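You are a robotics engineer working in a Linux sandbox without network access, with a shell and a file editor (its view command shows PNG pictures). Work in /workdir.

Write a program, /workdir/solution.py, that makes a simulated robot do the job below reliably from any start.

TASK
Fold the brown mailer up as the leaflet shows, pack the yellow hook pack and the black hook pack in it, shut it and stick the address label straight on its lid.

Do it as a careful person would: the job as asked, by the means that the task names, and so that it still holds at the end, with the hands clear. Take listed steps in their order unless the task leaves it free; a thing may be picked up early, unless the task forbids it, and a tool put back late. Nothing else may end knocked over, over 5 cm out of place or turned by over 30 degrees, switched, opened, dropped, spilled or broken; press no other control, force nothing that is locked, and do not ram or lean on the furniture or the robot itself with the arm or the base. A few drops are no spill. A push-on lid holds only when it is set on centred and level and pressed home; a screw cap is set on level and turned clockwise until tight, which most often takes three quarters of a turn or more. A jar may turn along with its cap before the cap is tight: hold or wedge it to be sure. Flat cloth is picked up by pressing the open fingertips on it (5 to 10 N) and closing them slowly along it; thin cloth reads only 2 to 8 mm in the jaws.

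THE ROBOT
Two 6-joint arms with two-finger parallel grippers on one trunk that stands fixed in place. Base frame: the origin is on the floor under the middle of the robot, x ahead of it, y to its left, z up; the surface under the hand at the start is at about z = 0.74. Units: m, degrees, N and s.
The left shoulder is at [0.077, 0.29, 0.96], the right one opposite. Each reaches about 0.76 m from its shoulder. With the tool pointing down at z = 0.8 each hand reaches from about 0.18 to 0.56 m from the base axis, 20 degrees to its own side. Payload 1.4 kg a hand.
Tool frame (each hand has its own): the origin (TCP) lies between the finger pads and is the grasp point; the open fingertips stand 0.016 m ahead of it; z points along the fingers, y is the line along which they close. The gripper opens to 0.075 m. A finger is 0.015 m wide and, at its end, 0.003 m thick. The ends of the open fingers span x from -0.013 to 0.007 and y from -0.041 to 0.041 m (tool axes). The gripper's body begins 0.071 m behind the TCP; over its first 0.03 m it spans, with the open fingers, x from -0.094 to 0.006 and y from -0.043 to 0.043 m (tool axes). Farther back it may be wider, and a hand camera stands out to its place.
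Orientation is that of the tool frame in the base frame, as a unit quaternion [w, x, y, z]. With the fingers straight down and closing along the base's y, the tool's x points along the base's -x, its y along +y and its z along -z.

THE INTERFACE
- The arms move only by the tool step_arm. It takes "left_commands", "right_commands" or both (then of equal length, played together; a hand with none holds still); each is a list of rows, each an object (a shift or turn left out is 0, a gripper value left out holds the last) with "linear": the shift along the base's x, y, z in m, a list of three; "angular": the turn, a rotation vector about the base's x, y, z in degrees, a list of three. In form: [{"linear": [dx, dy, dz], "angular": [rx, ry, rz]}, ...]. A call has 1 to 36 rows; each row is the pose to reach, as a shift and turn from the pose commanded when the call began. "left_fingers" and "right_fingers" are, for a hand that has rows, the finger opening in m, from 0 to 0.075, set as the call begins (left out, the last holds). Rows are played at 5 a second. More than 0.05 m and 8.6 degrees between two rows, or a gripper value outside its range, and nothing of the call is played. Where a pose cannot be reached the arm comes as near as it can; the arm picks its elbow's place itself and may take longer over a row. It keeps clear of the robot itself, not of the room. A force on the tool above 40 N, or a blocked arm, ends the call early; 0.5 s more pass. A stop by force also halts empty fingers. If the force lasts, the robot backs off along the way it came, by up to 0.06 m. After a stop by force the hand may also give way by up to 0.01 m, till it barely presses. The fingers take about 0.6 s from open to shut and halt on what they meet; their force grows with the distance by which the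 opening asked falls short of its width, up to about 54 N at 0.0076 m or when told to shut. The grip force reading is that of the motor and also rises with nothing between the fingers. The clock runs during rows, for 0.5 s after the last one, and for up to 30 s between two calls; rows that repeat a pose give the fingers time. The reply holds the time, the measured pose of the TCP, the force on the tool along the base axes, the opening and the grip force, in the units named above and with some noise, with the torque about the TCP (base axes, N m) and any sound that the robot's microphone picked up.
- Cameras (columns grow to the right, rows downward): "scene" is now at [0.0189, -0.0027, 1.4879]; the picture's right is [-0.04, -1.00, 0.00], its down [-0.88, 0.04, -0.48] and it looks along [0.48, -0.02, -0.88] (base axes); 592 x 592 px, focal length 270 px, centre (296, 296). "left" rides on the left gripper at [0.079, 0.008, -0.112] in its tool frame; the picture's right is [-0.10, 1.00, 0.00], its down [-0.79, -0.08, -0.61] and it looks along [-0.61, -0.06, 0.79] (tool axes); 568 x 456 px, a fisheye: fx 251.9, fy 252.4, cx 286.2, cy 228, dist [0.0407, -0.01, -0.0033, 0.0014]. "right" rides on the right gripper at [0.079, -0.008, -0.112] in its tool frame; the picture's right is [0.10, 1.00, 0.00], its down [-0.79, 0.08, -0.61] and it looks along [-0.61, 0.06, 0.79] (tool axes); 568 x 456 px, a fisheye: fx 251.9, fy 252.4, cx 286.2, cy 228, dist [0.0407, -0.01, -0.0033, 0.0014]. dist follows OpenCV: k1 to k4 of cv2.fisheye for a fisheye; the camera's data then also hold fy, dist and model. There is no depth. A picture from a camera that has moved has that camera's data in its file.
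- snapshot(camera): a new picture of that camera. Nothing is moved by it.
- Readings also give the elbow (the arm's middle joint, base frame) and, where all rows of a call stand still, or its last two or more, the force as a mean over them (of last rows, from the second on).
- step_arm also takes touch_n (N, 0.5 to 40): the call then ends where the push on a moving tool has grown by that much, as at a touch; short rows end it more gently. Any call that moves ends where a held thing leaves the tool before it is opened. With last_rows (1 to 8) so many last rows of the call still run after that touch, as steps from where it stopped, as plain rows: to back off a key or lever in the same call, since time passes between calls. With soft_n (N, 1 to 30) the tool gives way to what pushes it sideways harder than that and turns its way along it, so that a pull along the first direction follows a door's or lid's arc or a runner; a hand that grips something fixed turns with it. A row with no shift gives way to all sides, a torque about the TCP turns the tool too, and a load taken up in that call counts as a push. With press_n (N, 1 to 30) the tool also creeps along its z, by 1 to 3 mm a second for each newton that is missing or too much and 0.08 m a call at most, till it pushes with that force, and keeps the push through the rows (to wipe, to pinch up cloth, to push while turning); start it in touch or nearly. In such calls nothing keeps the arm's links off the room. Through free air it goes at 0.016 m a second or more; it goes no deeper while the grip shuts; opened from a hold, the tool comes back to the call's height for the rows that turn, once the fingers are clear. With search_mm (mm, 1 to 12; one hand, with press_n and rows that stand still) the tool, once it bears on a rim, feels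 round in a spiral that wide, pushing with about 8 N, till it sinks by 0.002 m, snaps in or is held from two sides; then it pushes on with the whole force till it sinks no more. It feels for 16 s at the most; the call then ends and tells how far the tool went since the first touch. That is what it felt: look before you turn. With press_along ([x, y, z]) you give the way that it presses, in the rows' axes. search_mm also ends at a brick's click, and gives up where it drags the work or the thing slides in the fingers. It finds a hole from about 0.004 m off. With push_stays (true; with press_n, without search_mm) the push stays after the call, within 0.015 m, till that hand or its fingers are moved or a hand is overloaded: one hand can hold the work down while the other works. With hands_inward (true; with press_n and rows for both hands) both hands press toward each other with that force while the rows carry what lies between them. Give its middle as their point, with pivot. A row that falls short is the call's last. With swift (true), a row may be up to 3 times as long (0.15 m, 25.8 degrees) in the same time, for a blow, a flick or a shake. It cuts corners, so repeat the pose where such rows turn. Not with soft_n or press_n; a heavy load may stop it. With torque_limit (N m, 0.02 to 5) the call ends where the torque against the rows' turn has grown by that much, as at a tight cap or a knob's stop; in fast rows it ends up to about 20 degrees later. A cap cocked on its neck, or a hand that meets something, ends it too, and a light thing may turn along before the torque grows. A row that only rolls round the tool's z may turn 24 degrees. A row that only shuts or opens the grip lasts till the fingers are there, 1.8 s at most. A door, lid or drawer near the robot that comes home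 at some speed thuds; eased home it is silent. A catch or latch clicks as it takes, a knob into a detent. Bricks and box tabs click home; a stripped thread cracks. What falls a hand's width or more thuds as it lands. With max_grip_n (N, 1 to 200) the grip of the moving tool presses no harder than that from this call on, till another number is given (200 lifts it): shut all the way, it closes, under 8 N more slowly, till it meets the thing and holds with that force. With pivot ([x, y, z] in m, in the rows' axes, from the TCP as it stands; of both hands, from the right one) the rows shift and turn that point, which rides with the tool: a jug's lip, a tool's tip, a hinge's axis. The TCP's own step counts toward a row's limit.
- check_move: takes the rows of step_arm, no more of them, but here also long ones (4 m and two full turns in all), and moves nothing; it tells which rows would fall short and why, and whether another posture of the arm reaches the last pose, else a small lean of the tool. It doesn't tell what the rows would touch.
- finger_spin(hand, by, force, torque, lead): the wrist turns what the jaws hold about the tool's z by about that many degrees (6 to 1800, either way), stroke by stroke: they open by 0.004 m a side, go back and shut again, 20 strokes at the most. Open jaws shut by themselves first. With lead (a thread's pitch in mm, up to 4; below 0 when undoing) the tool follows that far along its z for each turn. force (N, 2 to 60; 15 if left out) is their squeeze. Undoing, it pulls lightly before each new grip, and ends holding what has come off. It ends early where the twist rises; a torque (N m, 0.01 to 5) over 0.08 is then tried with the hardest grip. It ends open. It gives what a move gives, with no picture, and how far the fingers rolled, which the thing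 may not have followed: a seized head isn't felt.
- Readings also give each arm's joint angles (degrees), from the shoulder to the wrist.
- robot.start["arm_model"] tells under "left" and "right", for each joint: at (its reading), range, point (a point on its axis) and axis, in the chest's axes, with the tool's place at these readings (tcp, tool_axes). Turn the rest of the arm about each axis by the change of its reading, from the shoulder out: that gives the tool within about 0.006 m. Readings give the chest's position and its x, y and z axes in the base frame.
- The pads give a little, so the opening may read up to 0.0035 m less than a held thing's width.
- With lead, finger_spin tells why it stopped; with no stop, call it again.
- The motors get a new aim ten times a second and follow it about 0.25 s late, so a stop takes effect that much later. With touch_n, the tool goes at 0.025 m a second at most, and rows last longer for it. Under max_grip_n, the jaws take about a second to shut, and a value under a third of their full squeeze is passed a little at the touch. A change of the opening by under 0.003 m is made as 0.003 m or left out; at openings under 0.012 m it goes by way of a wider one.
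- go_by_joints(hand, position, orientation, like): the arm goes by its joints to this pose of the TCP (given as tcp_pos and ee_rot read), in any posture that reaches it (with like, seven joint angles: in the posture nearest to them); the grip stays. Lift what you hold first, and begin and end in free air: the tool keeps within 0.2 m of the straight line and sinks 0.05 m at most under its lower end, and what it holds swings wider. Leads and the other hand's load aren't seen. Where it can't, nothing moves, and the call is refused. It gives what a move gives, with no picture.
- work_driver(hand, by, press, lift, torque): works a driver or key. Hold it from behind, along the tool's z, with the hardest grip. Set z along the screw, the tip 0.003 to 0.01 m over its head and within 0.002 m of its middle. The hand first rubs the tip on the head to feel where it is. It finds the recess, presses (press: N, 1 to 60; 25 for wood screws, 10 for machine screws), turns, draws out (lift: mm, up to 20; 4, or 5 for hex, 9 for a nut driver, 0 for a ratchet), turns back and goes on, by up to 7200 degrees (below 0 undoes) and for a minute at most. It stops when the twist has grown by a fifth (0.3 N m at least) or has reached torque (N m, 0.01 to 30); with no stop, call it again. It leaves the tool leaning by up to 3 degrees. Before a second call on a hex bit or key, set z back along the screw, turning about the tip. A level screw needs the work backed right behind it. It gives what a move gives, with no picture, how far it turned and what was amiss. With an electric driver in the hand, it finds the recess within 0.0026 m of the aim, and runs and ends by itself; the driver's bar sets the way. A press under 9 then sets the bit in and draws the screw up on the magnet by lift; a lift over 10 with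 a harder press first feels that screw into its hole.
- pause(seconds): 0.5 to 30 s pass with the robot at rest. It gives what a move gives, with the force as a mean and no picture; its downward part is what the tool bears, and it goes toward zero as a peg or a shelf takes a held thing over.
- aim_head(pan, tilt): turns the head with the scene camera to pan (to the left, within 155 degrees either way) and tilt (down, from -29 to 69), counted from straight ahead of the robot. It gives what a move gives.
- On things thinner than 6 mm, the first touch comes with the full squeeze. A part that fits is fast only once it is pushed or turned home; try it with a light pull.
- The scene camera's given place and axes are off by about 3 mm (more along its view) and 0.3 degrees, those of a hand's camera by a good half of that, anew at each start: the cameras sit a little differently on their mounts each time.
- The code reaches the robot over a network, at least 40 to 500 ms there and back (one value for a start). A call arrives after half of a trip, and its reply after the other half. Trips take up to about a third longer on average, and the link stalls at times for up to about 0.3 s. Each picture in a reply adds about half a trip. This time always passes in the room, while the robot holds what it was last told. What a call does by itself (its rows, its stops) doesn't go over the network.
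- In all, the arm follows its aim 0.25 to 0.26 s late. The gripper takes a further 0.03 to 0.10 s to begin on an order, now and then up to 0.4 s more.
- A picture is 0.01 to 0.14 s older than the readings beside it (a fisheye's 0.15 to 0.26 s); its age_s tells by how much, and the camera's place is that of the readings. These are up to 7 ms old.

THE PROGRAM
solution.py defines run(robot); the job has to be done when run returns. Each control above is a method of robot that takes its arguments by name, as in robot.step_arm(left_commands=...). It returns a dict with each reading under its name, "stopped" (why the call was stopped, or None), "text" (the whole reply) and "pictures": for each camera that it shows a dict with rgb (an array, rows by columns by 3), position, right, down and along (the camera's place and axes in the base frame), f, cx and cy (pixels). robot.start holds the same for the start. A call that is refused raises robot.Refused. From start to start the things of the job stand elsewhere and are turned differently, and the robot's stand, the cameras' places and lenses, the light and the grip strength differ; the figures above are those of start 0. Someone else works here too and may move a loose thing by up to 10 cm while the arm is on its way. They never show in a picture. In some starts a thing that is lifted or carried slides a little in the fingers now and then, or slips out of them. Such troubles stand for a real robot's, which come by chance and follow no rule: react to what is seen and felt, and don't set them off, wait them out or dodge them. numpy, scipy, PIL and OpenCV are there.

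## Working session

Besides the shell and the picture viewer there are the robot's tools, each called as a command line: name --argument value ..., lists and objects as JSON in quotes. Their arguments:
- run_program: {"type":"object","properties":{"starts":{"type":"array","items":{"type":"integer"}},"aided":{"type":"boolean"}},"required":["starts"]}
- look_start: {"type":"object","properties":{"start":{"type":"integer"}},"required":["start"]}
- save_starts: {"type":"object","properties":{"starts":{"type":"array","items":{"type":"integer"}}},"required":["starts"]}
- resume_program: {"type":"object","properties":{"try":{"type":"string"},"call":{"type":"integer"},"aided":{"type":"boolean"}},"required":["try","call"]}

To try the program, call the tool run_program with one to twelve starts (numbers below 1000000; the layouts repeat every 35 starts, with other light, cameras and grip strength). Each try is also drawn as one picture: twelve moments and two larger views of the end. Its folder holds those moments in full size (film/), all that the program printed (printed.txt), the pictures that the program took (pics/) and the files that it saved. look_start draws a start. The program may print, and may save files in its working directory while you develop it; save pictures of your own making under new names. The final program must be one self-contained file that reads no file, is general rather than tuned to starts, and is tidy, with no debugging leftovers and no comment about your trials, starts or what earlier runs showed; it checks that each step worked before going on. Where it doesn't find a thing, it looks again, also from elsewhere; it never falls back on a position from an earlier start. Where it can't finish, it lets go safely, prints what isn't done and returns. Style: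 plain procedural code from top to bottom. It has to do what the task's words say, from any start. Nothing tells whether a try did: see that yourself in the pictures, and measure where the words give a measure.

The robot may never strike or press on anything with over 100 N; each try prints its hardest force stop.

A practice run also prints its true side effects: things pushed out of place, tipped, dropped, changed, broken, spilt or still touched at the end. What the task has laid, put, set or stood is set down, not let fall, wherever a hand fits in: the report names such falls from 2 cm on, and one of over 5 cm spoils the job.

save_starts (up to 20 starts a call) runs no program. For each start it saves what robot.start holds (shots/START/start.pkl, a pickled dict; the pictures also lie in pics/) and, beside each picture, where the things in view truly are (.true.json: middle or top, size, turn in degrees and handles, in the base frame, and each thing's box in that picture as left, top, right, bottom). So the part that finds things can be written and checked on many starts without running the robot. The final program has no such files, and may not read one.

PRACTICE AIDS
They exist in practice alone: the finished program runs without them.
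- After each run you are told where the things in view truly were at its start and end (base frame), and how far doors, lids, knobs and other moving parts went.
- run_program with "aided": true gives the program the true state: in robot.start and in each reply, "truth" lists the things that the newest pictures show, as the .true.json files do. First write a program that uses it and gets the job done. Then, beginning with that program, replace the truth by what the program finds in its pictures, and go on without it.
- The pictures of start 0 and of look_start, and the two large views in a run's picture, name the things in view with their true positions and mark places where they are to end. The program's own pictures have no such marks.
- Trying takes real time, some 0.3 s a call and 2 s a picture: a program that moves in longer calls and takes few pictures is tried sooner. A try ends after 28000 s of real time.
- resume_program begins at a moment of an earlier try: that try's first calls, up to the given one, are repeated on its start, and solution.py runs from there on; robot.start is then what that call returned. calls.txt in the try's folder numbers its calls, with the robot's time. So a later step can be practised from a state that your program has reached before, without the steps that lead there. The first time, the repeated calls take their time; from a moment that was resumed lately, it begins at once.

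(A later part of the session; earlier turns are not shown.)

run_program --starts '[16,21,24,10,27,29,30,32,33,34,39,61]' --aided true

```text
start 16: the program ran to its end; ended at 1047 s after 558 calls; force stops 0; side effects: none; picture: runs/115_start16/film.png
truly, at the start (base frame, m): brown mailer middle [0.349, 0.091, 0.741], turned -104.0 degrees; hook pack middle [0.459, 0.537, 0.749], turned -46.0 degrees; brown mailer inside top [0.353, 0.09, 0.743], turned -104.0 degrees; hook pack middle [0.418, 0.435, 0.749], turned -163.0 degrees; address label middle [0.53, -0.203, 0.815], turned -120.0 degrees; brown mailer right front ear middle [0.239, 0.005, 0.741], turned to -0.0 degrees (shut 90.0, open 0.0); brown mailer right outer wall middle [0.32, -0.025, 0.741], turned to -0.0 degrees (shut 90.0, open 0.0); brown mailer right wall top middle [0.312, -0.058, 0.741], turned to 0.0 degrees (shut 90.0, open 0.0); brown mailer right inner wall middle [0.304, -0.09, 0.741], turned to 0.0 degrees (shut 90.0, open 0.0); brown mailer front wall middle [0.265, 0.111, 0.741], turned to 0.0 degrees (shut 90.0, open 0.0); brown mailer left front ear middle [0.292, 0.218, 0.741], turned to -0.0 degrees (shut 90.0, open 0.0); brown mailer right back ear middle [0.405, -0.037, 0.741], turned to 0.0 degrees (shut 90.0, open 0.0); brown mailer left wall top middle [0.386, 0.239, 0.741], turned to 0.0 degrees (shut 90.0, open 0.0); brown mailer left inner wall middle [0.394, 0.271, 0.741], turned to 0.0 degrees (shut 90.0, open 0.0); brown mailer left outer wall middle [0.377, 0.206, 0.741], turned to -0.0 degrees (shut 90.0, open 0.0); brown mailer back wall middle [0.433, 0.07, 0.741], turned to -0.0 degrees (shut 90.0, open 0.0)
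truly, at the end (base frame, m): brown mailer middle [0.383, -0.1, 0.741], turned -102.0 degrees; hook pack middle [0.459, 0.537, 0.749], turned -46.0 degrees; brown mailer inside top [0.387, -0.101, 0.743], turned -102.0 degrees; hook pack middle [0.418, 0.435, 0.749], turned -163.0 degrees; address label middle [0.53, -0.203, 0.815], turned -120.0 degrees; brown mailer tuck flap middle [0.479, -0.12, 0.935], turned to 0.0 degrees (shut 90.0, open 0.0); brown mailer right lid wing middle [0.44, -0.214, 0.856], turned to 5.1 degrees (shut 90.0, open 0.0); door lever middle [0.039, 0.614, 1.021], turned to -0.0 degrees (shut 0.0, open 40.0); brown mailer lid middle [0.462, -0.117, 0.855], turned to -0.9 degrees (shut 90.0, open 0.0); brown mailer right front ear middle [0.296, -0.192, 0.771], turned to 24.7 degrees (shut 90.0, open 0.0)
truly, parts that move: brown mailer right front ear turns from 90 (shut) to 0 (open) degrees: -0 at the start, -0 to 48.5 on the way, 24.7 at the end; brown mailer right outer wall turns from 90 (shut) to 0 (open) degrees: -0 at the start, -0.1 to 4.4 on the way, 0.4 at the end; brown mailer right wall top turns from 90 (shut) to 0 (open) degrees: 0 at the start, -0.3 to 3.1 on the way, 0.5 at the end; brown mailer right inner wall turns from 90 (shut) to 0 (open) degrees: 0 at the start, 0 to 0.5 on the way, 0 at the end; brown mailer front wall turns from 90 (shut) to 0 (open) degrees: 0 at the start, 0 to 95.5 on the way, 51.7 at the end; brown mailer left front ear turns from 90 (shut) to 0 (open) degrees: -0 at the start, -0 to 170.6 on the way, 89.5 at the end; brown mailer right back ear turns from 90 (shut) to 0 (open) degrees: 0 at the start, -16.5 to 0.8 on the way, -4.7 at the end; brown mailer left wall top turns from 90 (shut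) to 0 (open) degrees: 0 at the start, 0 to 74.8 on the way, 37.4 at the end
[236] fold_side_left lfe=90 rfe=25 lbe=84 lo=52 lt=40 li=70 rt=1 lw=4 rw=1
Setback: the tabs of the left side wall did not click home.
[340] fold_side_left lfe=90 rfe=25 lbe=84 lo=52 lt=39 li=71 rt=1 lw=4 rw=6
Setback: the tabs of the left side wall did not click home.
[444] fold_side_left lfe=90 rfe=25 lbe=84 lo=52 lt=39 li=70 rt=1 lw=1 rw=8
Setback: the tabs of the left side wall did not click home.
[548] fold_side_left lfe=90 rfe=25 lbe=84 lo=53 lt=37 li=71 lw=1 rw=5
Setback: the tabs of the left side wall did not click home.
Giving up. Not done: fold the left side, fold the right side, press the sides home, pack the yellow hook pack, pack the black hook pack, fold the left wing, fold the right wing, fold the tuck flap, shut the lid, stick the label on.
calls 558 t=1047 Lid=-1 rfe=25 rw=5

start 21: the program ran to its end; ended at 1094 s after 560 calls; force stops 0; side effects: none; picture: runs/115_start21/film.png
truly, at the start (base frame, m): brown mailer middle [0.356, -0.037, 0.741], turned -67.0 degrees; hook pack middle [0.572, 0.334, 0.749], turned -75.0 degrees; brown mailer inside top [0.36, -0.035, 0.743], turned -67.0 degrees; hook pack middle [0.373, 0.225, 0.749], turned 40.0 degrees; address label middle [0.483, -0.331, 0.815], turned -60.0 degrees; brown mailer left wall top middle [0.296, 0.104, 0.741], turned to 0.0 degrees (shut 90.0, open 0.0); brown mailer left inner wall middle [0.283, 0.134, 0.741], turned to 0.0 degrees (shut 90.0, open 0.0); brown mailer left outer wall middle [0.309, 0.073, 0.741], turned to -0.0 degrees (shut 90.0, open 0.0); brown mailer left back ear middle [0.392, 0.098, 0.741], turned to 0.0 degrees (shut 90.0, open 0.0); brown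 mailer front wall middle [0.276, -0.071, 0.741], turned to 0.0 degrees (shut 90.0, open 0.0); brown mailer left front ear middle [0.234, 0.031, 0.741], turned to -0.0 degrees (shut 90.0, open 0.0); brown mailer right front ear middle [0.32, -0.172, 0.741], turned to -0.0 degrees (shut 90.0, open 0.0); brown mailer left lid wing middle [0.476, 0.123, 0.741], turned to 0.0 degrees (shut 90.0, open 0.0); brown mailer back wall middle [0.436, -0.003, 0.741], turned to -0.0 degrees (shut 90.0, open 0.0); brown mailer right outer wall middle [0.403, -0.146, 0.741], turned to -0.0 degrees (shut 90.0, open 0.0); brown mailer right wall top middle [0.416, -0.177, 0.741], turned to 0.0 degrees (shut 90.0, open 0.0)
truly, at the end (base frame, m): brown mailer middle [0.362, -0.118, 0.741], turned -103.0 degrees; hook pack middle [0.572, 0.334, 0.749], turned -75.0 degrees; brown mailer inside top [0.366, -0.119, 0.743], turned -103.0 degrees; hook pack middle [0.373, 0.225, 0.749], turned 40.0 degrees; address label middle [0.483, -0.331, 0.815], turned -60.0 degrees; door lever middle [0.089, 0.464, 1.021], turned to -0.0 degrees (shut 0.0, open 40.0); brown mailer tuck flap middle [0.449, -0.138, 0.936], turned to 1.0 degrees (shut 90.0, open 0.0); brown mailer right lid wing middle [0.412, -0.231, 0.857], turned to 7.9 degrees (shut 90.0, open 0.0); brown mailer lid middle [0.437, -0.135, 0.856], turned to 1.0 degrees (shut 90.0, open 0.0); brown mailer right back ear middle [0.397, -0.239, 0.77], turned to 1.3 degrees (shut 90.0, open 0.0); brown mailer right front ear middle [0.266, -0.208, 0.765], turned to 0.2 degrees (shut 90.0, open 0.0); brown mailer right inner wall middle [0.321, -0.299, 0.743], turned to 0.1 degrees (shut 90.0, open 0.0); brown mailer right wall top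 middle [0.328, -0.267, 0.742], turned to 0.6 degrees (shut 90.0, open 0.0)
truly, parts that move: brown mailer left wall top turns from 90 (shut) to 0 (open) degrees: 0 at the start, 0 to 73.8 on the way, 41.1 at the end; brown mailer left inner wall turns from 90 (shut) to 0 (open) degrees: 0 at the start, 0 to 121.4 on the way, 69 at the end; brown mailer left outer wall turns from 90 (shut) to 0 (open) degrees: -0 at the start, -0 to 92.2 on the way, 51.8 at the end; brown mailer left back ear turns from 90 (shut) to 0 (open) degrees: 0 at the start, -22.2 to 157.6 on the way, 83.1 at the end; brown mailer front wall turns from 90 (shut) to 0 (open) degrees: 0 at the start, 0 to 93.6 on the way, 53.1 at the end; brown mailer left front ear turns from 90 (shut) to 0 (open) degrees: -0 at the start, -0 to 172 on the way, 89.4 at the end; brown mailer right front ear turns from 90 (shut) to 0 (open) degrees: -0 at the start, -0 to 0.2 on the way, 0.2 at the end; brown mailer left lid wing turns from 90 (shut) to 0 (open) degrees: 0 at the start, 0 to 27.2 on the way, 9.5 at the end
[224] fold_side_left lfe=89 lbe=83 lo=52 lt=42 li=66 rt=1 lw=12 rw=5
Setback: the tabs of the left side wall did not click home.
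[330] fold_side_left lfe=89 lbe=83 lo=52 lt=38 li=70 rt=1 lw=10 rw=8
Setback: the tabs of the left side wall did not click home.
[439] fold_side_left lfe=89 lbe=83 lo=52 lt=40 li=70 rt=1 lw=10 rw=8
Setback: the tabs of the left side wall did not click home.
[550] fold_side_left lfe=89 lbe=83 lo=52 lt=41 li=69 lw=10 rw=8
Setback: the tabs of the left side wall did not click home.
Giving up. Not done: fold the left side, fold the right side, press the sides home, pack the yellow hook pack, pack the black hook pack, fold the left wing, fold the right wing, fold the tuck flap, shut the lid, stick the label on.
calls 560 t=1094 Lid=1 T=1 rbe=1 rw=8

start 24: the program ran to its end; ended at 1062 s after 457 calls; force stops 0; side effects: none; picture: runs/115_start24/film.png
truly, at the start (base frame, m): brown mailer middle [0.443, 0.115, 0.741], turned -96.0 degrees; hook pack middle [0.363, 0.473, 0.749], turned 132.0 degrees; brown mailer inside top [0.447, 0.115, 0.743], turned -96.0 degrees; hook pack middle [0.577, 0.348, 0.749], turned -6.0 degrees; address label middle [0.526, -0.129, 0.815], turned -125.0 degrees; brown mailer left front ear middle [0.369, 0.234, 0.741], turned to -0.0 degrees (shut 90.0, open 0.0); brown mailer right front ear middle [0.346, 0.015, 0.741], turned to -0.0 degrees (shut 90.0, open 0.0); brown mailer front wall middle [0.357, 0.125, 0.741], turned to 0.0 degrees (shut 90.0, open 0.0); brown mailer left outer wall middle [0.456, 0.234, 0.741], turned to -0.0 degrees (shut 90.0, open 0.0); brown mailer right wall top middle [0.427, -0.037, 0.741], turned to 0.0 degrees (shut 90.0, open 0.0); brown mailer left wall top middle [0.459, 0.267, 0.741], turned to 0.0 degrees (shut 90.0, open 0.0); brown mailer right inner wall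 middle [0.423, -0.07, 0.741], turned to 0.0 degrees (shut 90.0, open 0.0); brown mailer right outer wall middle [0.43, -0.003, 0.741], turned to -0.0 degrees (shut 90.0, open 0.0); brown mailer left inner wall middle [0.463, 0.3, 0.741], turned to 0.0 degrees (shut 90.0, open 0.0); brown mailer left back ear middle [0.54, 0.216, 0.741], turned to 0.0 degrees (shut 90.0, open 0.0); brown mailer right back ear middle [0.516, -0.003, 0.741], turned to 0.0 degrees (shut 90.0, open 0.0)
truly, at the end (base frame, m): brown mailer inside top [0.389, 0.116, 0.743], turned -91.0 degrees; address label middle [0.387, 0.098, 0.802], turned -90.0 degrees; door lever middle [0.139, 0.564, 1.021], turned to -0.0 degrees (shut 0.0, open 40.0); brown mailer left wall top middle [0.387, 0.201, 0.802], turned to 93.4 degrees (shut 90.0, open 0.0); brown mailer left outer wall middle [0.387, 0.204, 0.772], turned to 89.6 degrees (shut 90.0, open 0.0); brown mailer left inner wall middle [0.387, 0.197, 0.772], turned to 86.0 degrees (shut 90.0, open 0.0)
truly, parts that move: brown mailer left front ear turns from 90 (shut) to 0 (open) degrees: -0 at the start, -0 to 172 on the way, 89.5 at the end; brown mailer right front ear turns from 90 (shut) to 0 (open) degrees: -0 at the start, -0 to 171.7 on the way, 89.5 at the end; brown mailer front wall turns from 90 (shut) to 0 (open) degrees: 0 at the start, 0 to 90.6 on the way, 89.4 at the end; brown mailer left outer wall turns from 90 (shut) to 0 (open) degrees: -0 at the start, -0.8 to 90.5 on the way, 89.6 at the end; brown mailer right wall top turns from 90 (shut) to 0 (open) degrees: 0 at the start, -0.3 to 98.3 on the way, 93.3 at the end; brown mailer left wall top turns from 90 (shut) to 0 (open) degrees: 0 at the start, 0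 to 94.6 on the way, 93.4 at the end; brown mailer right inner wall turns from 90 (shut) to 0 (open) degrees: 0 at the start, 0 to 110.7 on the way, 86 at the end; brown mailer right outer wall turns from 90 (shut) to 0 (open) degrees: -0 at the start, -0 to 90.5 on the way, 89.6 at the end
calls 457 t=1062 lo=90 lt=93 li=86

start 10: the program ran to its end; ended at 818 s after 421 calls; force stops 0; side effects: none; picture: runs/115_start10/film.png
truly, at the start (base frame, m): brown mailer middle [0.387, -0.006, 0.741], turned -98.0 degrees; hook pack middle [0.483, 0.263, 0.749], turned -147.0 degrees; brown mailer inside top [0.391, -0.007, 0.743], turned -98.0 degrees; hook pack middle [0.627, 0.205, 0.749], turned 174.0 degrees; address label middle [0.479, -0.384, 0.815], turned -68.0 degrees; brown mailer left front ear middle [0.318, 0.115, 0.741], turned to -0.0 degrees (shut 90.0, open 0.0); brown mailer left outer wall middle [0.404, 0.111, 0.741], turned to -0.0 degrees (shut 90.0, open 0.0); brown mailer left wall top middle [0.409, 0.145, 0.741], turned to 0.0 degrees (shut 90.0, open 0.0); brown mailer left inner wall middle [0.414, 0.178, 0.741], turned to 0.0 degrees (shut 90.0, open 0.0); brown mailer front wall middle [0.301, 0.006, 0.741], turned to 0.0 degrees (shut 90.0, open 0.0); brown mailer right front ear middle [0.286, -0.103, 0.741], turned to -0.0 degrees (shut 90.0, open 0.0); brown mailer left back ear middle [0.487, 0.09, 0.741], turned to 0.0 degrees (shut 90.0, open 0.0); brown mailer right outer wall middle [0.37, -0.124, 0.741], turned to -0.0 degrees (shut 90.0, open 0.0); brown mailer right wall top middle [0.365, -0.158, 0.741], turned to 0.0 degrees (shut 90.0, open 0.0); brown mailer back wall middle [0.473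, -0.019, 0.741], turned to -0.0 degrees (shut 90.0, open 0.0); brown mailer right inner wall middle [0.36, -0.191, 0.741], turned to 0.0 degrees (shut 90.0, open 0.0)
truly, at the end (base frame, m): brown mailer inside top [0.404, 0.012, 0.743], turned -91.0 degrees; address label middle [0.403, -0.006, 0.802], turned -91.0 degrees; door lever middle [0.089, 0.464, 1.021], turned to -0.0 degrees (shut 0.0, open 40.0)
truly, parts that move: brown mailer left front ear turns from 90 (shut) to 0 (open) degrees: -0 at the start, -0 to 170.3 on the way, 89.5 at the end; brown mailer left outer wall turns from 90 (shut) to 0 (open) degrees: -0 at the start, -0.1 to 90.5 on the way, 89.6 at the end; brown mailer left wall top turns from 90 (shut) to 0 (open) degrees: 0 at the start, 0 to 92.6 on the way, 91.4 at the end; brown mailer left inner wall turns from 90 (shut) to 0 (open) degrees: 0 at the start, 0 to 111 on the way, 87.9 at the end; brown mailer front wall turns from 90 (shut) to 0 (open) degrees: 0 at the start, 0 to 94.9 on the way, 89.4 at the end; brown mailer right front ear turns from 90 (shut) to 0 (open) degrees: -0 at the start, -0 to 167.5 on the way, 89.5 at the end; brown mailer left back ear turns from 90 (shut) to 0 (open) degrees: 0 at the start, -23.4 to 159.1 on the way, 89.5 at the end; brown mailer right outer wall turns from 90 (shut) to 0 (open) degrees: -0 at the start, -0 to 90.4 on the way, 89.6 at the end
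calls 421 t=818

start 27: the program ran to its end; ended at 1014 s after 483 calls; force stops 0; side effects: none; picture: runs/115_start27/film.png
truly, at the start (base frame, m): brown mailer middle [0.408, 0.392, 0.741], turned -106.0 degrees; hook pack middle [0.184, 0.468, 0.749], turned 26.0 degrees; brown mailer inside top [0.411, 0.391, 0.743], turned -106.0 degrees; hook pack middle [0.119, 0.631, 0.749], turned -55.0 degrees; address label middle [0.719, 0.129, 0.815], turned -11.0 degrees; brown mailer right front ear middle [0.295, 0.311, 0.741], turned to -0.0 degrees (shut 90.0, open 0.0); brown mailer front wall middle [0.324, 0.417, 0.741], turned to 0.0 degrees (shut 90.0, open 0.0); brown mailer right outer wall middle [0.374, 0.278, 0.741], turned to -0.0 degrees (shut 90.0, open 0.0); brown mailer right wall top middle [0.365, 0.246, 0.741], turned to 0.0 degrees (shut 90.0, open 0.0); brown mailer right inner wall middle [0.355, 0.214, 0.741], turned to 0.0 degrees (shut 90.0, open 0.0); brown mailer left front ear middle [0.356, 0.522, 0.741], turned to -0.0 degrees (shut 90.0, open 0.0); brown mailer right back ear middle [0.459, 0.263, 0.741], turned to 0.0 degrees (shut 90.0, open 0.0); brown mailer back wall middle [0.491, 0.368, 0.741], turned to -0.0 degrees (shut 90.0, open 0.0); brown mailer left outer wall middle [0.441, 0.507, 0.741], turned to -0.0 degrees (shut 90.0, open 0.0); brown mailer left wall top middle [0.451, 0.539, 0.741], turned to 0.0 degrees (shut 90.0, open 0.0); brown mailer left back ear middle [0.521, 0.474, 0.741], turned to 0.0 degrees (shut 90.0, open 0.0)
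truly, at the end (base frame, m): brown mailer inside top [0.457, 0.107, 0.743], turned -90.0 degrees; address label middle [0.452, 0.087, 0.802], turned -87.0 degrees; door lever middle [-0.159, 0.426, 1.021], turned to -0.0 degrees (shut 0.0, open 40.0)
truly, parts that move: brown mailer right front ear turns from 90 (shut) to 0 (open) degrees: -0 at the start, -0.4 to 171.8 on the way, 89.5 at the end; brown mailer front wall turns from 90 (shut) to 0 (open) degrees: 0 at the start, -3.6 to 95 on the way, 89.4 at the end; brown mailer right outer wall turns from 90 (shut) to 0 (open) degrees: -0 at the start, -0.9 to 90.5 on the way, 89.6 at the end; brown mailer right wall top turns from 90 (shut) to 0 (open) degrees: 0 at the start, -0.5 to 98.9 on the way, 87.2 at the end; brown mailer right inner wall turns from 90 (shut) to 0 (open) degrees: 0 at the start, 0 to 107.9 on the way, 92.1 at the end; brown mailer left front ear turns from 90 (shut) to 0 (open) degrees: -0 at the start, -0 to 172 on the way, 89.5 at the end; brown mailer right back ear turns from 90 (shut) to 0 (open) degrees: 0 at the start, -23.7 to 172 on the way, 89.5 at the end; brown mailer back wall turns from 90 (shut) to 0 (open) degrees: -0 at the start, -0 to 147.1 on the way, 91 at the end
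[385] shut_lid F=89 Lid=-1 T=44 lo=90 lt=92 li=87 ro=90 rt=87 ri=92 lw=88 rw=96
Setback: the lid did not stay shut.
calls 483 t=1014

start 29: the program ran to its end; ended at 921 s after 452 calls; force stops 0; side effects: none; picture: runs/115_start29/film.png
truly, at the start (base frame, m): brown mailer middle [0.306, 0.116, 0.741], turned -110.0 degrees; hook pack middle [0.556, 0.311, 0.749], turned 33.0 degrees; brown mailer inside top [0.309, 0.115, 0.743], turned -110.0 degrees; hook pack middle [0.516, 0.41, 0.749], turned -118.0 degrees; address label middle [0.484, -0.265, 0.815], turned -88.0 degrees; brown mailer right outer wall middle [0.265, 0.005, 0.741], turned to -0.0 degrees (shut 90.0, open 0.0); brown mailer right wall top middle [0.253, -0.027, 0.741], turned to 0.0 degrees (shut 90.0, open 0.0); brown mailer right inner wall middle [0.241, -0.058, 0.741], turned to 0.0 degrees (shut 90.0, open 0.0); brown mailer right back ear middle [0.348, -0.016, 0.741], turned to 0.0 degrees (shut 90.0, open 0.0); brown mailer right front ear middle [0.187, 0.043, 0.741], turned to -0.0 degrees (shut 90.0, open 0.0); brown mailer left outer wall middle [0.347, 0.228, 0.741], turned to -0.0 degrees (shut 90.0, open 0.0); brown mailer left front ear middle [0.263, 0.249, 0.741], turned to -0.0 degrees (shut 90.0, open 0.0); brown mailer left wall top middle [0.359, 0.26, 0.741], turned to 0.0 degrees (shut 90.0, open 0.0); brown mailer back wall middle [0.388, 0.086, 0.741], turned to -0.0 degrees (shut 90.0, open 0.0); brown mailer left inner wall middle [0.37, 0.291, 0.741], turned to 0.0 degrees (shut 90.0, open 0.0); brown mailer right lid wing middle [0.434, -0.037, 0.741], turned to 0.0 degrees (shut 90.0, open 0.0)
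truly, at the end (base frame, m): brown mailer inside top [0.407, 0.044, 0.743], turned -89.0 degrees; address label middle [0.403, 0.025, 0.802], turned -88.0 degrees; door lever middle [0.039, 0.514, 1.021], turned to -0.0 degrees (shut 0.0, open 40.0); brown mailer left wall top middle [0.402, 0.129, 0.802], turned to 91.2 degrees (shut 90.0, open 0.0)
truly, parts that move: brown mailer right outer wall turns from 90 (shut) to 0 (open) degrees: -0 at the start, -0.1 to 90.5 on the way, 89.6 at the end; brown mailer right wall top turns from 90 (shut) to 0 (open) degrees: 0 at the start, -0.4 to 98.7 on the way, 93.6 at the end; brown mailer right inner wall turns from 90 (shut) to 0 (open) degrees: 0 at the start, 0 to 109.3 on the way, 85.7 at the end; brown mailer right back ear turns from 90 (shut) to 0 (open) degrees: 0 at the start, -20.7 to 172 on the way, 89.5 at the end; brown mailer right front ear turns from 90 (shut) to 0 (open) degrees: -0 at the start, -0 to 172 on the way, 89.5 at the end; brown mailer left outer wall turns from 90 (shut) to 0 (open) degrees: -0 at the start, -1 to 90.5 on the way, 89.6 at the end; brown mailer left front ear turns from 90 (shut) to 0 (open) degrees: -0 at the start, -0 to 172 on the way, 89.5 at the end; brown mailer left wall top turns from 90 (shut) to 0 (open) degrees: 0 at the start, -0.1 to 92.2 on the way, 91.2 at the end
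calls 452 t=921 lt=91

start 30: the program ran to its end; ended at 762 s after 430 calls; force stops 0; side effects: none; picture: runs/115_start30/film.png
truly, at the start (base frame, m): brown mailer middle [0.448, 0.0, 0.741], turned -82.0 degrees; hook pack middle [0.547, 0.375, 0.749], turned 49.0 degrees; brown mailer inside top [0.452, 0.001, 0.743], turned -82.0 degrees; hook pack middle [0.572, 0.248, 0.749], turned 103.0 degrees; address label middle [0.657, -0.324, 0.815], turned -108.0 degrees; brown mailer left inner wall middle [0.422, 0.184, 0.741], turned to 0.0 degrees (shut 90.0, open 0.0); brown mailer left wall top middle [0.426, 0.151, 0.741], turned to 0.0 degrees (shut 90.0, open 0.0); brown mailer left front ear middle [0.348, 0.097, 0.741], turned to -0.0 degrees (shut 90.0, open 0.0); brown mailer left outer wall middle [0.431, 0.118, 0.741], turned to -0.0 degrees (shut 90.0, open 0.0); brown mailer right front ear middle [0.379, -0.121, 0.741], turned to -0.0 degrees (shut 90.0, open 0.0); brown mailer front wall middle [0.362, -0.012, 0.741], turned to 0.0 degrees (shut 90.0, open 0.0); brown mailer left back ear middle [0.517, 0.121, 0.741], turned to 0.0 degrees (shut 90.0, open 0.0); brown mailer right outer wall middle [0.465, -0.118, 0.741], turned to -0.0 degrees (shut 90.0, open 0.0); brown mailer right wall top middle [0.47, -0.151, 0.741], turned to 0.0 degrees (shut 90.0, open 0.0); brown mailer right inner wall middle [0.475, -0.184, 0.741], turned to 0.0 degrees (shut 90.0, open 0.0); brown mailer back wall middle [0.534, 0.012, 0.741], turned to -0.0 degrees (shut 90.0, open 0.0)
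truly, at the end (base frame, m): brown mailer inside top [0.429, -0.035, 0.743], turned -86.0 degrees; address label middle [0.657, -0.324, 0.815], turned -108.0 degrees; door lever middle [0.189, 0.514, 1.021], turned to -0.0 degrees (shut 0.0, open 40.0)
truly, parts that move: brown mailer left inner wall turns from 90 (shut) to 0 (open) degrees: 0 at the start, 0 to 108.1 on the way, 94.3 at the end; brown mailer left wall top turns from 90 (shut) to 0 (open) degrees: 0 at the start, 0 to 85.7 on the way, 85 at the end; brown mailer left front ear turns from 90 (shut) to 0 (open) degrees: -0 at the start, -0 to 165.3 on the way, 89.5 at the end; brown mailer left outer wall turns from 90 (shut) to 0 (open) degrees: -0 at the start, -0.6 to 90.4 on the way, 89.6 at the end; brown mailer right front ear turns from 90 (shut) to 0 (open) degrees: -0 at the start, -0 to 167 on the way, 89.5 at the end; brown mailer front wall turns from 90 (shut) to 0 (open) degrees: 0 at the start, 0 to 95.6 on the way, 89.3 at the end; brown mailer left back ear turns from 90 (shut) to 0 (open) degrees: 0 at the start, -20.3 to 161.2 on the way, 89.5 at the end; brown mailer right outer wall turns from 90 (shut) to 0 (open) degrees: -0 at the start, -0 to 90.4 on the way, 89.5 at the end
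[377] stick_label 
Setback: the right arm cannot reach its pose.
[392] stick_label 
Setback: the right arm cannot reach its pose.
[407] stick_label 
Setback: the right arm cannot reach its pose.
[422] stick_label 
Setback: the right arm cannot reach its pose.
Giving up. Not done: stick the label on.
calls 430 t=762

start 32: the program ran to its end; ended at 950 s after 522 calls; force stops 0; side effects: none; picture: runs/115_start32/film.png
truly, at the start (base frame, m): brown mailer middle [0.297, 0.084, 0.741], turned -82.0 degrees; hook pack middle [0.408, 0.446, 0.749], turned -120.0 degrees; brown mailer inside top [0.301, 0.084, 0.743], turned -82.0 degrees; hook pack middle [0.569, 0.3, 0.749], turned -19.0 degrees; address label middle [0.448, -0.272, 0.815], turned -123.0 degrees; brown mailer right outer wall middle [0.312, -0.034, 0.741], turned to -0.0 degrees (shut 90.0, open 0.0); brown mailer right front ear middle [0.226, -0.037, 0.741], turned to -0.0 degrees (shut 90.0, open 0.0); brown mailer right wall top middle [0.317, -0.068, 0.741], turned to 0.0 degrees (shut 90.0, open 0.0); brown mailer right inner wall middle [0.321, -0.101, 0.741], turned to 0.0 degrees (shut 90.0, open 0.0); brown mailer right back ear middle [0.396, -0.014, 0.741], turned to 0.0 degrees (shut 90.0, open 0.0); brown mailer front wall middle [0.211, 0.072, 0.741], turned to 0.0 degrees (shut 90.0, open 0.0); brown mailer left wall top middle [0.276, 0.235, 0.741], turned to 0.0 degrees (shut 90.0, open 0.0); brown mailer left outer wall middle [0.281, 0.202, 0.741], turned to -0.0 degrees (shut 90.0, open 0.0); brown mailer left inner wall middle [0.272, 0.268, 0.741], turned to 0.0 degrees (shut 90.0, open 0.0); brown mailer left back ear middle [0.367, 0.204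, 0.741], turned to 0.0 degrees (shut 90.0, open 0.0); brown mailer back wall middle [0.383, 0.095, 0.741], turned to -0.0 degrees (shut 90.0, open 0.0)
truly, at the end (base frame, m): brown mailer inside top [0.414, 0.061, 0.743], turned -82.0 degrees; address label middle [0.414, 0.042, 0.802], turned -80.0 degrees; door lever middle [0.039, 0.514, 1.021], turned to -0.0 degrees (shut 0.0, open 40.0); brown mailer left wall top middle [0.397, 0.144, 0.802], turned to 92.3 degrees (shut 90.0, open 0.0)
truly, parts that move: brown mailer right outer wall turns from 90 (shut) to 0 (open) degrees: -0 at the start, -1 to 90.5 on the way, 89.5 at the end; brown mailer right front ear turns from 90 (shut) to 0 (open) degrees: -0 at the start, -0 to 171.5 on the way, 89.5 at the end; brown mailer right wall top turns from 90 (shut) to 0 (open) degrees: 0 at the start, -0.4 to 98.1 on the way, 88.5 at the end; brown mailer right inner wall turns from 90 (shut) to 0 (open) degrees: 0 at the start, 0 to 110 on the way, 90.8 at the end; brown mailer right back ear turns from 90 (shut) to 0 (open) degrees: 0 at the start, -17.5 to 172 on the way, 89.5 at the end; brown mailer front wall turns from 90 (shut) to 0 (open) degrees: 0 at the start, 0 to 95.6 on the way, 89.3 at the end; brown mailer left wall top turns from 90 (shut) to 0 (open) degrees: 0 at the start, 0 to 93.6 on the way, 92.3 at the end; brown mailer left outer wall turns from 90 (shut) to 0 (open) degrees: -0 at the start, -0.3 to 90.5 on the way, 89.6 at the end
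[384] shut_lid Lid=-1 T=43 lo=90 lt=92 li=87 ro=90 rt=88 ri=91 lw=96 rw=85
Setback: the lid did not stay shut.
[419] shut_lid F=90 B=91 Lid=16 T=83 lo=90 lt=92 li=87 rt=88 ri=91 lw=96 rw=85
Setback: the tuck flap jammed.
calls 522 t=950 lt=92

start 33: the program ran to its end; ended at 615 s after 347 calls; force stops 0; side effects: none; picture: runs/115_start33/film.png
truly, at the start (base frame, m): brown mailer middle [0.314, 0.05, 0.741], turned -96.0 degrees; hook pack middle [0.34, 0.413, 0.749], turned -6.0 degrees; brown mailer inside top [0.318, 0.05, 0.743], turned -96.0 degrees; hook pack middle [0.549, 0.283, 0.749], turned -3.0 degrees; address label middle [0.334, -0.346, 0.815], turned -56.0 degrees; brown mailer left inner wall middle [0.335, 0.235, 0.741], turned to 0.0 degrees (shut 90.0, open 0.0); brown mailer right wall top middle [0.297, -0.102, 0.741], turned to 0.0 degrees (shut 90.0, open 0.0); brown mailer right outer wall middle [0.301, -0.068, 0.741], turned to -0.0 degrees (shut 90.0, open 0.0); brown mailer left wall top middle [0.332, 0.202, 0.741], turned to 0.0 degrees (shut 90.0, open 0.0); brown mailer right inner wall middle [0.294, -0.135, 0.741], turned to 0.0 degrees (shut 90.0, open 0.0); brown mailer left outer wall middle [0.328, 0.168, 0.741], turned to -0.0 degrees (shut 90.0, open 0.0); brown mailer right back ear middle [0.387, -0.069, 0.741], turned to 0.0 degrees (shut 90.0, open 0.0); brown mailer left front ear middle [0.242, 0.169, 0.741], turned to -0.0 degrees (shut 90.0, open 0.0); brown mailer right front ear middle [0.217, -0.049, 0.741], turned to -0.0 degrees (shut 90.0, open 0.0); brown mailer left back ear middle [0.412, 0.15, 0.741], turned to 0.0 degrees (shut 90.0, open 0.0); brown mailer right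 lid wing middle [0.475, -0.068, 0.741], turned to 0.0 degrees (shut 90.0, open 0.0)
truly, at the end (base frame, m): brown mailer middle [0.39, 0.108, 0.741], turned -85.0 degrees; hook pack middle [0.397, 0.08, 0.752], turned 5.0 degrees; brown mailer inside top [0.394, 0.109, 0.743], turned -85.0 degrees; address label middle [0.334, -0.346, 0.815], turned -56.0 degrees; door lever middle [0.039, 0.514, 1.021], turned to -0.0 degrees (shut 0.0, open 40.0); brown mailer tuck flap middle [0.45, 0.114, 0.939], turned to 1.2 degrees (shut 90.0, open 0.0); brown mailer left lid wing middle [0.435, 0.212, 0.858], turned to 12.3 degrees (shut 90.0, open 0.0); brown mailer left wall top middle [0.383, 0.193, 0.802], turned to 93.7 degrees (shut 90.0, open 0.0); brown mailer lid middle [0.448, 0.113, 0.857], turned to -1.0 degrees (shut 90.0, open 0.0); label feeder middle [0.368, -0.323, 0.777], turned -56.0 degrees; brown mailer left outer wall middle [0.382, 0.197, 0.772], turned to 89.6 degrees (shut 90.0, open 0.0); brown mailer left inner wall middle [0.383, 0.19, 0.772], turned to 85.6 degrees (shut 90.0, open 0.0)
truly, parts that move: brown mailer left inner wall turns from 90 (shut) to 0 (open) degrees: 0 at the start, -0.1 to 110.6 on the way, 85.6 at the end; brown mailer right wall top turns from 90 (shut) to 0 (open) degrees: 0 at the start, -0.2 to 98.4 on the way, 93.6 at the end; brown mailer right outer wall turns from 90 (shut) to 0 (open) degrees: -0 at the start, -0 to 90.4 on the way, 89.6 at the end; brown mailer left wall top turns from 90 (shut) to 0 (open) degrees: 0 at the start, -0.2 to 94.9 on the way, 93.7 at the end; brown mailer right inner wall turns from 90 (shut) to 0 (open) degrees: 0 at the start, 0 to 101 on the way, 85.7 at the end; brown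 mailer left outer wall turns from 90 (shut) to 0 (open) degrees: -0 at the start, -0.8 to 90.5 on the way, 89.6 at the end; brown mailer right back ear turns from 90 (shut) to 0 (open) degrees: 0 at the start, -22.4 to 170.6 on the way, 89.5 at the end; brown mailer left front ear turns from 90 (shut) to 0 (open) degrees: -0 at the start, -0 to 172 on the way, 89.5 at the end
[254] put_in_pack_black F=90 B=89 Lid=-1 T=1 lfe=90 lbe=90 rbe=90 lo=90 lt=94 li=86 lw=12
Setback: the black pack was not caught.
[283] put_in_pack_black F=90 B=89 Lid=-1 T=1 lfe=90 rfe=90 lbe=90 lo=90 lt=94 li=86 rt=94 lw=12
Setback: the black pack was not found.
[311] put_in_pack_black F=90 Lid=-1 T=1 lfe=90 rfe=90 lbe=90 lo=90 lt=94 li=86 rt=94 lw=12 rw=-1
Setback: the black pack was not found.
[339] put_in_pack_black F=90 B=89 Lid=-1 T=1 lfe=90 rfe=90 lbe=90 lo=90 lt=94 li=86 rt=94 lw=12
Setback: the black pack was not found.
Giving up. Not done: pack the black hook pack, fold the left wing, fold the right wing, fold the tuck flap, shut the lid, stick the label on.
calls 347 t=615 Lid=-1 T=1 lfe=90 lo=90 lt=94 li=86 lw=12

start 34: the program ran to its end; ended at 655 s after 298 calls; force stops 1, the hardest at 44 N; side effects: sample box front is still touched; picture: runs/115_start34/film.png
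truly, at the start (base frame, m): brown mailer middle [0.422, 0.076, 0.741], turned -115.0 degrees; hook pack middle [0.342, 0.418, 0.749], turned -77.0 degrees; brown mailer inside top [0.425, 0.075, 0.743], turned -115.0 degrees; hook pack middle [0.638, 0.291, 0.749], turned 46.0 degrees; address label middle [0.527, -0.223, 0.815], turned -129.0 degrees; brown mailer right front ear middle [0.298, 0.012, 0.741], turned to -0.0 degrees (shut 90.0, open 0.0); brown mailer right inner wall middle [0.344, -0.093, 0.741], turned to 0.0 degrees (shut 90.0, open 0.0); brown mailer right wall top middle [0.358, -0.062, 0.741], turned to 0.0 degrees (shut 90.0, open 0.0); brown mailer right outer wall middle [0.372, -0.032, 0.741], turned to -0.0 degrees (shut 90.0, open 0.0); brown mailer front wall middle [0.343, 0.113, 0.741], turned to 0.0 degrees (shut 90.0, open 0.0); brown mailer left front ear middle [0.39, 0.212, 0.741], turned to -0.0 degrees (shut 90.0, open 0.0); brown mailer right back ear middle [0.454, -0.059, 0.741], turned to 0.0 degrees (shut 90.0, open 0.0); brown mailer left outer wall middle [0.471, 0.185, 0.741], turned to -0.0 degrees (shut 90.0, open 0.0); brown mailer left wall top middle [0.486, 0.215, 0.741], turned to 0.0 degrees (shut 90.0, open 0.0); brown mailer left inner wall middle [0.5, 0.246, 0.741], turned to 0.0 degrees (shut 90.0, open 0.0); brown mailer back wall middle [0.501, 0.04, 0.741], turned to -0.0 degrees (shut 90.0, open 0.0)
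truly, at the end (base frame, m): brown mailer middle [0.278, 0.335, 0.756], turned -110.0 degrees; hook pack middle [0.343, 0.418, 0.749], turned -77.0 degrees; brown mailer inside top [0.282, 0.334, 0.758], turned -110.0 degrees; hook pack middle [0.638, 0.291, 0.749], turned 46.0 degrees; address label middle [0.527, -0.223, 0.815], turned -129.0 degrees; brown mailer tuck flap middle [0.406, 0.273, 0.931], turned to 1.1 degrees (shut 90.0, open 0.0); door lever middle [0.139, 0.514, 1.021], turned to -0.0 degrees (shut 0.0, open 40.0); brown mailer lid middle [0.375, 0.291, 0.858], turned to -1.0 degrees (shut 90.0, open 0.0); brown mailer left lid wing middle [0.406, 0.384, 0.868], turned to 8.9 degrees (shut 90.0, open 0.0); brown mailer right lid wing middle [0.342, 0.197, 0.849], turned to -1.5 degrees (shut 90.0, open 0.0); brown mailer left inner wall middle [0.314, 0.425, 0.832], turned to 70.4 degrees (shut 90.0, open 0.0); brown mailer left wall top middle [0.322, 0.451, 0.817], turned to 30.9 degrees (shut 90.0, open 0.0); brown mailer left front ear middle [0.256, 0.431, 0.805], turned to 86.3 degrees (shut 90.0, open 0.0); brown mailer left back ear middle [0.35, 0.398, 0.798], turned to 85.9 degrees (shut 90.0, open 0.0); brown mailer back wall middle [0.342, 0.31, 0.781], turned to 67.7 degrees (shut 90.0, open 0.0); brown mailer front wall middle [0.207, 0.358, 0.783], turned to 51.6 degrees (shut 90.0, open 0.0)
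truly, parts that move: brown mailer right front ear turns from 90 (shut) to 0 (open) degrees: -0 at the start, -0 to 48.4 on the way, 25.7 at the end; brown mailer right inner wall turns from 90 (shut) to 0 (open) degrees: 0 at the start, 0 to 0.6 on the way, 0.1 at the end; brown mailer right wall top turns from 90 (shut) to 0 (open) degrees: 0 at the start, -0.4 to 4 on the way, 1.7 at the end; brown mailer right outer wall turns from 90 (shut) to 0 (open) degrees: -0 at the start, -0.1 to 4.9 on the way, 0.8 at the end; brown mailer front wall turns from 90 (shut) to 0 (open) degrees: 0 at the start, 0 to 95.4 on the way, 51.6 at the end; brown mailer left front ear turns from 90 (shut) to 0 (open) degrees: -0 at the start, -0 to 171.9 on the way, 86.3 at the end; brown mailer right back ear turns from 90 (shut) to 0 (open) degrees: 0 at the start, -17.1 to 0.3 on the way, -2.9 at the end; brown mailer left outer wall turns from 90 (shut) to 0 (open) degrees: -0 at the start, -0.8 to 92.4 on the way, 49.7 at the end
[226] fold_side_left lfe=90 rfe=25 lbe=86 lo=52 lt=41 li=66 rt=1 lw=12 rw=4
Setback: the tabs of the left side wall did not click home.
[266] fold_side_left F=82 B=90 Lid=-1 lfe=90 rfe=25 lbe=90 lo=90 lt=61 li=119 lw=9
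Setback: a move was cut short: stopped in row 3 (right hand): the force on the tool passed its limit at 44 N (the readings are from after the stop); the commanded pose is now the measured one.
Setback: the mailer was not found again.
Setback: the mailer was not found again.
Giving up. Not done: fold the left side, fold the right side, press the sides home, pack the yellow hook pack, pack the black hook pack, fold the left wing, fold the right wing, fold the tuck flap, shut the lid, stick the label on.
calls 298 t=655 F=52 B=68 Lid=-1 T=1 lfe=86 lbe=86 lt=31 li=70 lw=9 rw=-2

start 39: the program ran to its end; ended at 841 s after 439 calls; force stops 0; side effects: none; picture: runs/115_start39/film.png
truly, at the start (base frame, m): brown mailer middle [0.382, 0.228, 0.741], turned -59.0 degrees; hook pack middle [0.224, 0.516, 0.749], turned -63.0 degrees; brown mailer inside top [0.386, 0.231, 0.743], turned -59.0 degrees; hook pack middle [0.327, 0.571, 0.749], turned 138.0 degrees; address label middle [0.713, 0.163, 0.815], turned -23.0 degrees; brown mailer left front ear middle [0.253, 0.279, 0.741], turned to -0.0 degrees (shut 90.0, open 0.0); brown mailer left wall top middle [0.304, 0.36, 0.741], turned to 0.0 degrees (shut 90.0, open 0.0); brown mailer left outer wall middle [0.322, 0.331, 0.741], turned to -0.0 degrees (shut 90.0, open 0.0); brown mailer left inner wall middle [0.287, 0.389, 0.741], turned to 0.0 degrees (shut 90.0, open 0.0); brown mailer front wall middle [0.308, 0.184, 0.741], turned to 0.0 degrees (shut 90.0, open 0.0); brown mailer left back ear middle [0.4, 0.367, 0.741], turned to 0.0 degrees (shut 90.0, open 0.0); brown mailer right front ear middle [0.365, 0.09, 0.741], turned to -0.0 degrees (shut 90.0, open 0.0); brown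 mailer back wall middle [0.457, 0.273, 0.741], turned to -0.0 degrees (shut 90.0, open 0.0); brown mailer right wall top middle [0.46, 0.097, 0.741], turned to 0.0 degrees (shut 90.0, open 0.0); brown mailer right outer wall middle [0.443, 0.126, 0.741], turned to -0.0 degrees (shut 90.0, open 0.0); brown mailer right inner wall middle [0.477, 0.068, 0.741], turned to 0.0 degrees (shut 90.0, open 0.0)
truly, at the end (base frame, m): brown mailer inside top [0.41, 0.081, 0.743], turned -91.0 degrees; address label middle [0.404, 0.059, 0.802], turned -91.0 degrees; door lever middle [-0.195, 0.391, 1.021], turned to -0.0 degrees (shut 0.0, open 40.0)
truly, parts that move: brown mailer left front ear turns from 90 (shut) to 0 (open) degrees: -0 at the start, -0 to 171.8 on the way, 89.5 at the end; brown mailer left wall top turns from 90 (shut) to 0 (open) degrees: 0 at the start, 0 to 87.4 on the way, 86.2 at the end; brown mailer left outer wall turns from 90 (shut) to 0 (open) degrees: -0 at the start, -0.1 to 90.5 on the way, 89.6 at the end; brown mailer left inner wall turns from 90 (shut) to 0 (open) degrees: 0 at the start, 0 to 119.1 on the way, 93.1 at the end; brown mailer front wall turns from 90 (shut) to 0 (open) degrees: 0 at the start, 0 to 94.8 on the way, 89.4 at the end; brown mailer left back ear turns from 90 (shut) to 0 (open) degrees: 0 at the start, -18.8 to 159.6 on the way, 89.5 at the end; brown mailer right front ear turns from 90 (shut) to 0 (open) degrees: -0 at the start, -0 to 171.7 on the way, 89.5 at the end; brown mailer back wall turns from 90 (shut) to 0 (open) degrees: -0 at the start, -0 to 145.4 on the way, 91 at the end
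calls 439 t=841

start 61: the program ran to its end; ended at 915 s after 461 calls; force stops 0; side effects: none; picture: runs/115_start61/film.png
truly, at the start (base frame, m): brown mailer middle [0.315, 0.178, 0.741], turned -107.0 degrees; hook pack middle [0.556, 0.42, 0.749], turned 167.0 degrees; brown mailer inside top [0.319, 0.177, 0.743], turned -107.0 degrees; hook pack middle [0.528, 0.318, 0.749], turned -173.0 degrees; address label middle [0.538, -0.2, 0.815], turned -118.0 degrees; brown mailer left wall top middle [0.359, 0.324, 0.741], turned to 0.0 degrees (shut 90.0, open 0.0); brown mailer right inner wall middle [0.261, 0.0, 0.741], turned to 0.0 degrees (shut 90.0, open 0.0); brown mailer left outer wall middle [0.35, 0.292, 0.741], turned to -0.0 degrees (shut 90.0, open 0.0); brown mailer left inner wall middle [0.369, 0.356, 0.741], turned to 0.0 degrees (shut 90.0, open 0.0); brown mailer right wall top middle [0.271, 0.032, 0.741], turned to 0.0 degrees (shut 90.0, open 0.0); brown mailer left back ear middle [0.429, 0.258, 0.741], turned to 0.0 degrees (shut 90.0, open 0.0); brown mailer right outer wall middle [0.28, 0.064, 0.741], turned to -0.0 degrees (shut 90.0, open 0.0); brown mailer left front ear middle [0.265, 0.308, 0.741], turned to -0.0 degrees (shut 90.0, open 0.0); brown mailer right back ear middle [0.365, 0.048, 0.741], turned to 0.0 degrees (shut 90.0, open 0.0); brown mailer right front ear middle [0.201, 0.098, 0.741], turned to -0.0 degrees (shut 90.0, open 0.0); brown mailer back wall middle [0.398, 0.152, 0.741], turned to -0.0 degrees (shut 90.0, open 0.0)
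truly, at the end (base frame, m): brown mailer inside top [0.416, 0.076, 0.743], turned -92.0 degrees; address label middle [0.416, 0.058, 0.802], turned -92.0 degrees; door lever middle [0.039, 0.614, 1.021], turned to -0.0 degrees (shut 0.0, open 40.0); brown mailer left wall top middle [0.415, 0.161, 0.803], turned to 85.5 degrees (shut 90.0, open 0.0)
truly, parts that move: brown mailer left wall top turns from 90 (shut) to 0 (open) degrees: 0 at the start, 0 to 85.6 on the way, 85.5 at the end; brown mailer right inner wall turns from 90 (shut) to 0 (open) degrees: 0 at the start, 0 to 108.8 on the way, 90 at the end; brown mailer left outer wall turns from 90 (shut) to 0 (open) degrees: -0 at the start, -1 to 90.5 on the way, 89.6 at the end; brown mailer left inner wall turns from 90 (shut) to 0 (open) degrees: 0 at the start, 0 to 110.4 on the way, 93.8 at the end; brown mailer right wall top turns from 90 (shut) to 0 (open) degrees: 0 at the start, -0.4 to 98.9 on the way, 89.3 at the end; brown mailer left back ear turns from 90 (shut) to 0 (open) degrees: 0 at the start, -18.6 to 162.9 on the way, 89.5 at the end; brown mailer right outer wall turns from 90 (shut) to 0 (open) degrees: -0 at the start, -0 to 90.5 on the way, 89.5 at the end; brown mailer left front ear turns from 90 (shut) to 0 (open) degrees: -0 at the start, -0 to 172 on the way, 89.5 at the end
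calls 461 t=915 lt=86
```

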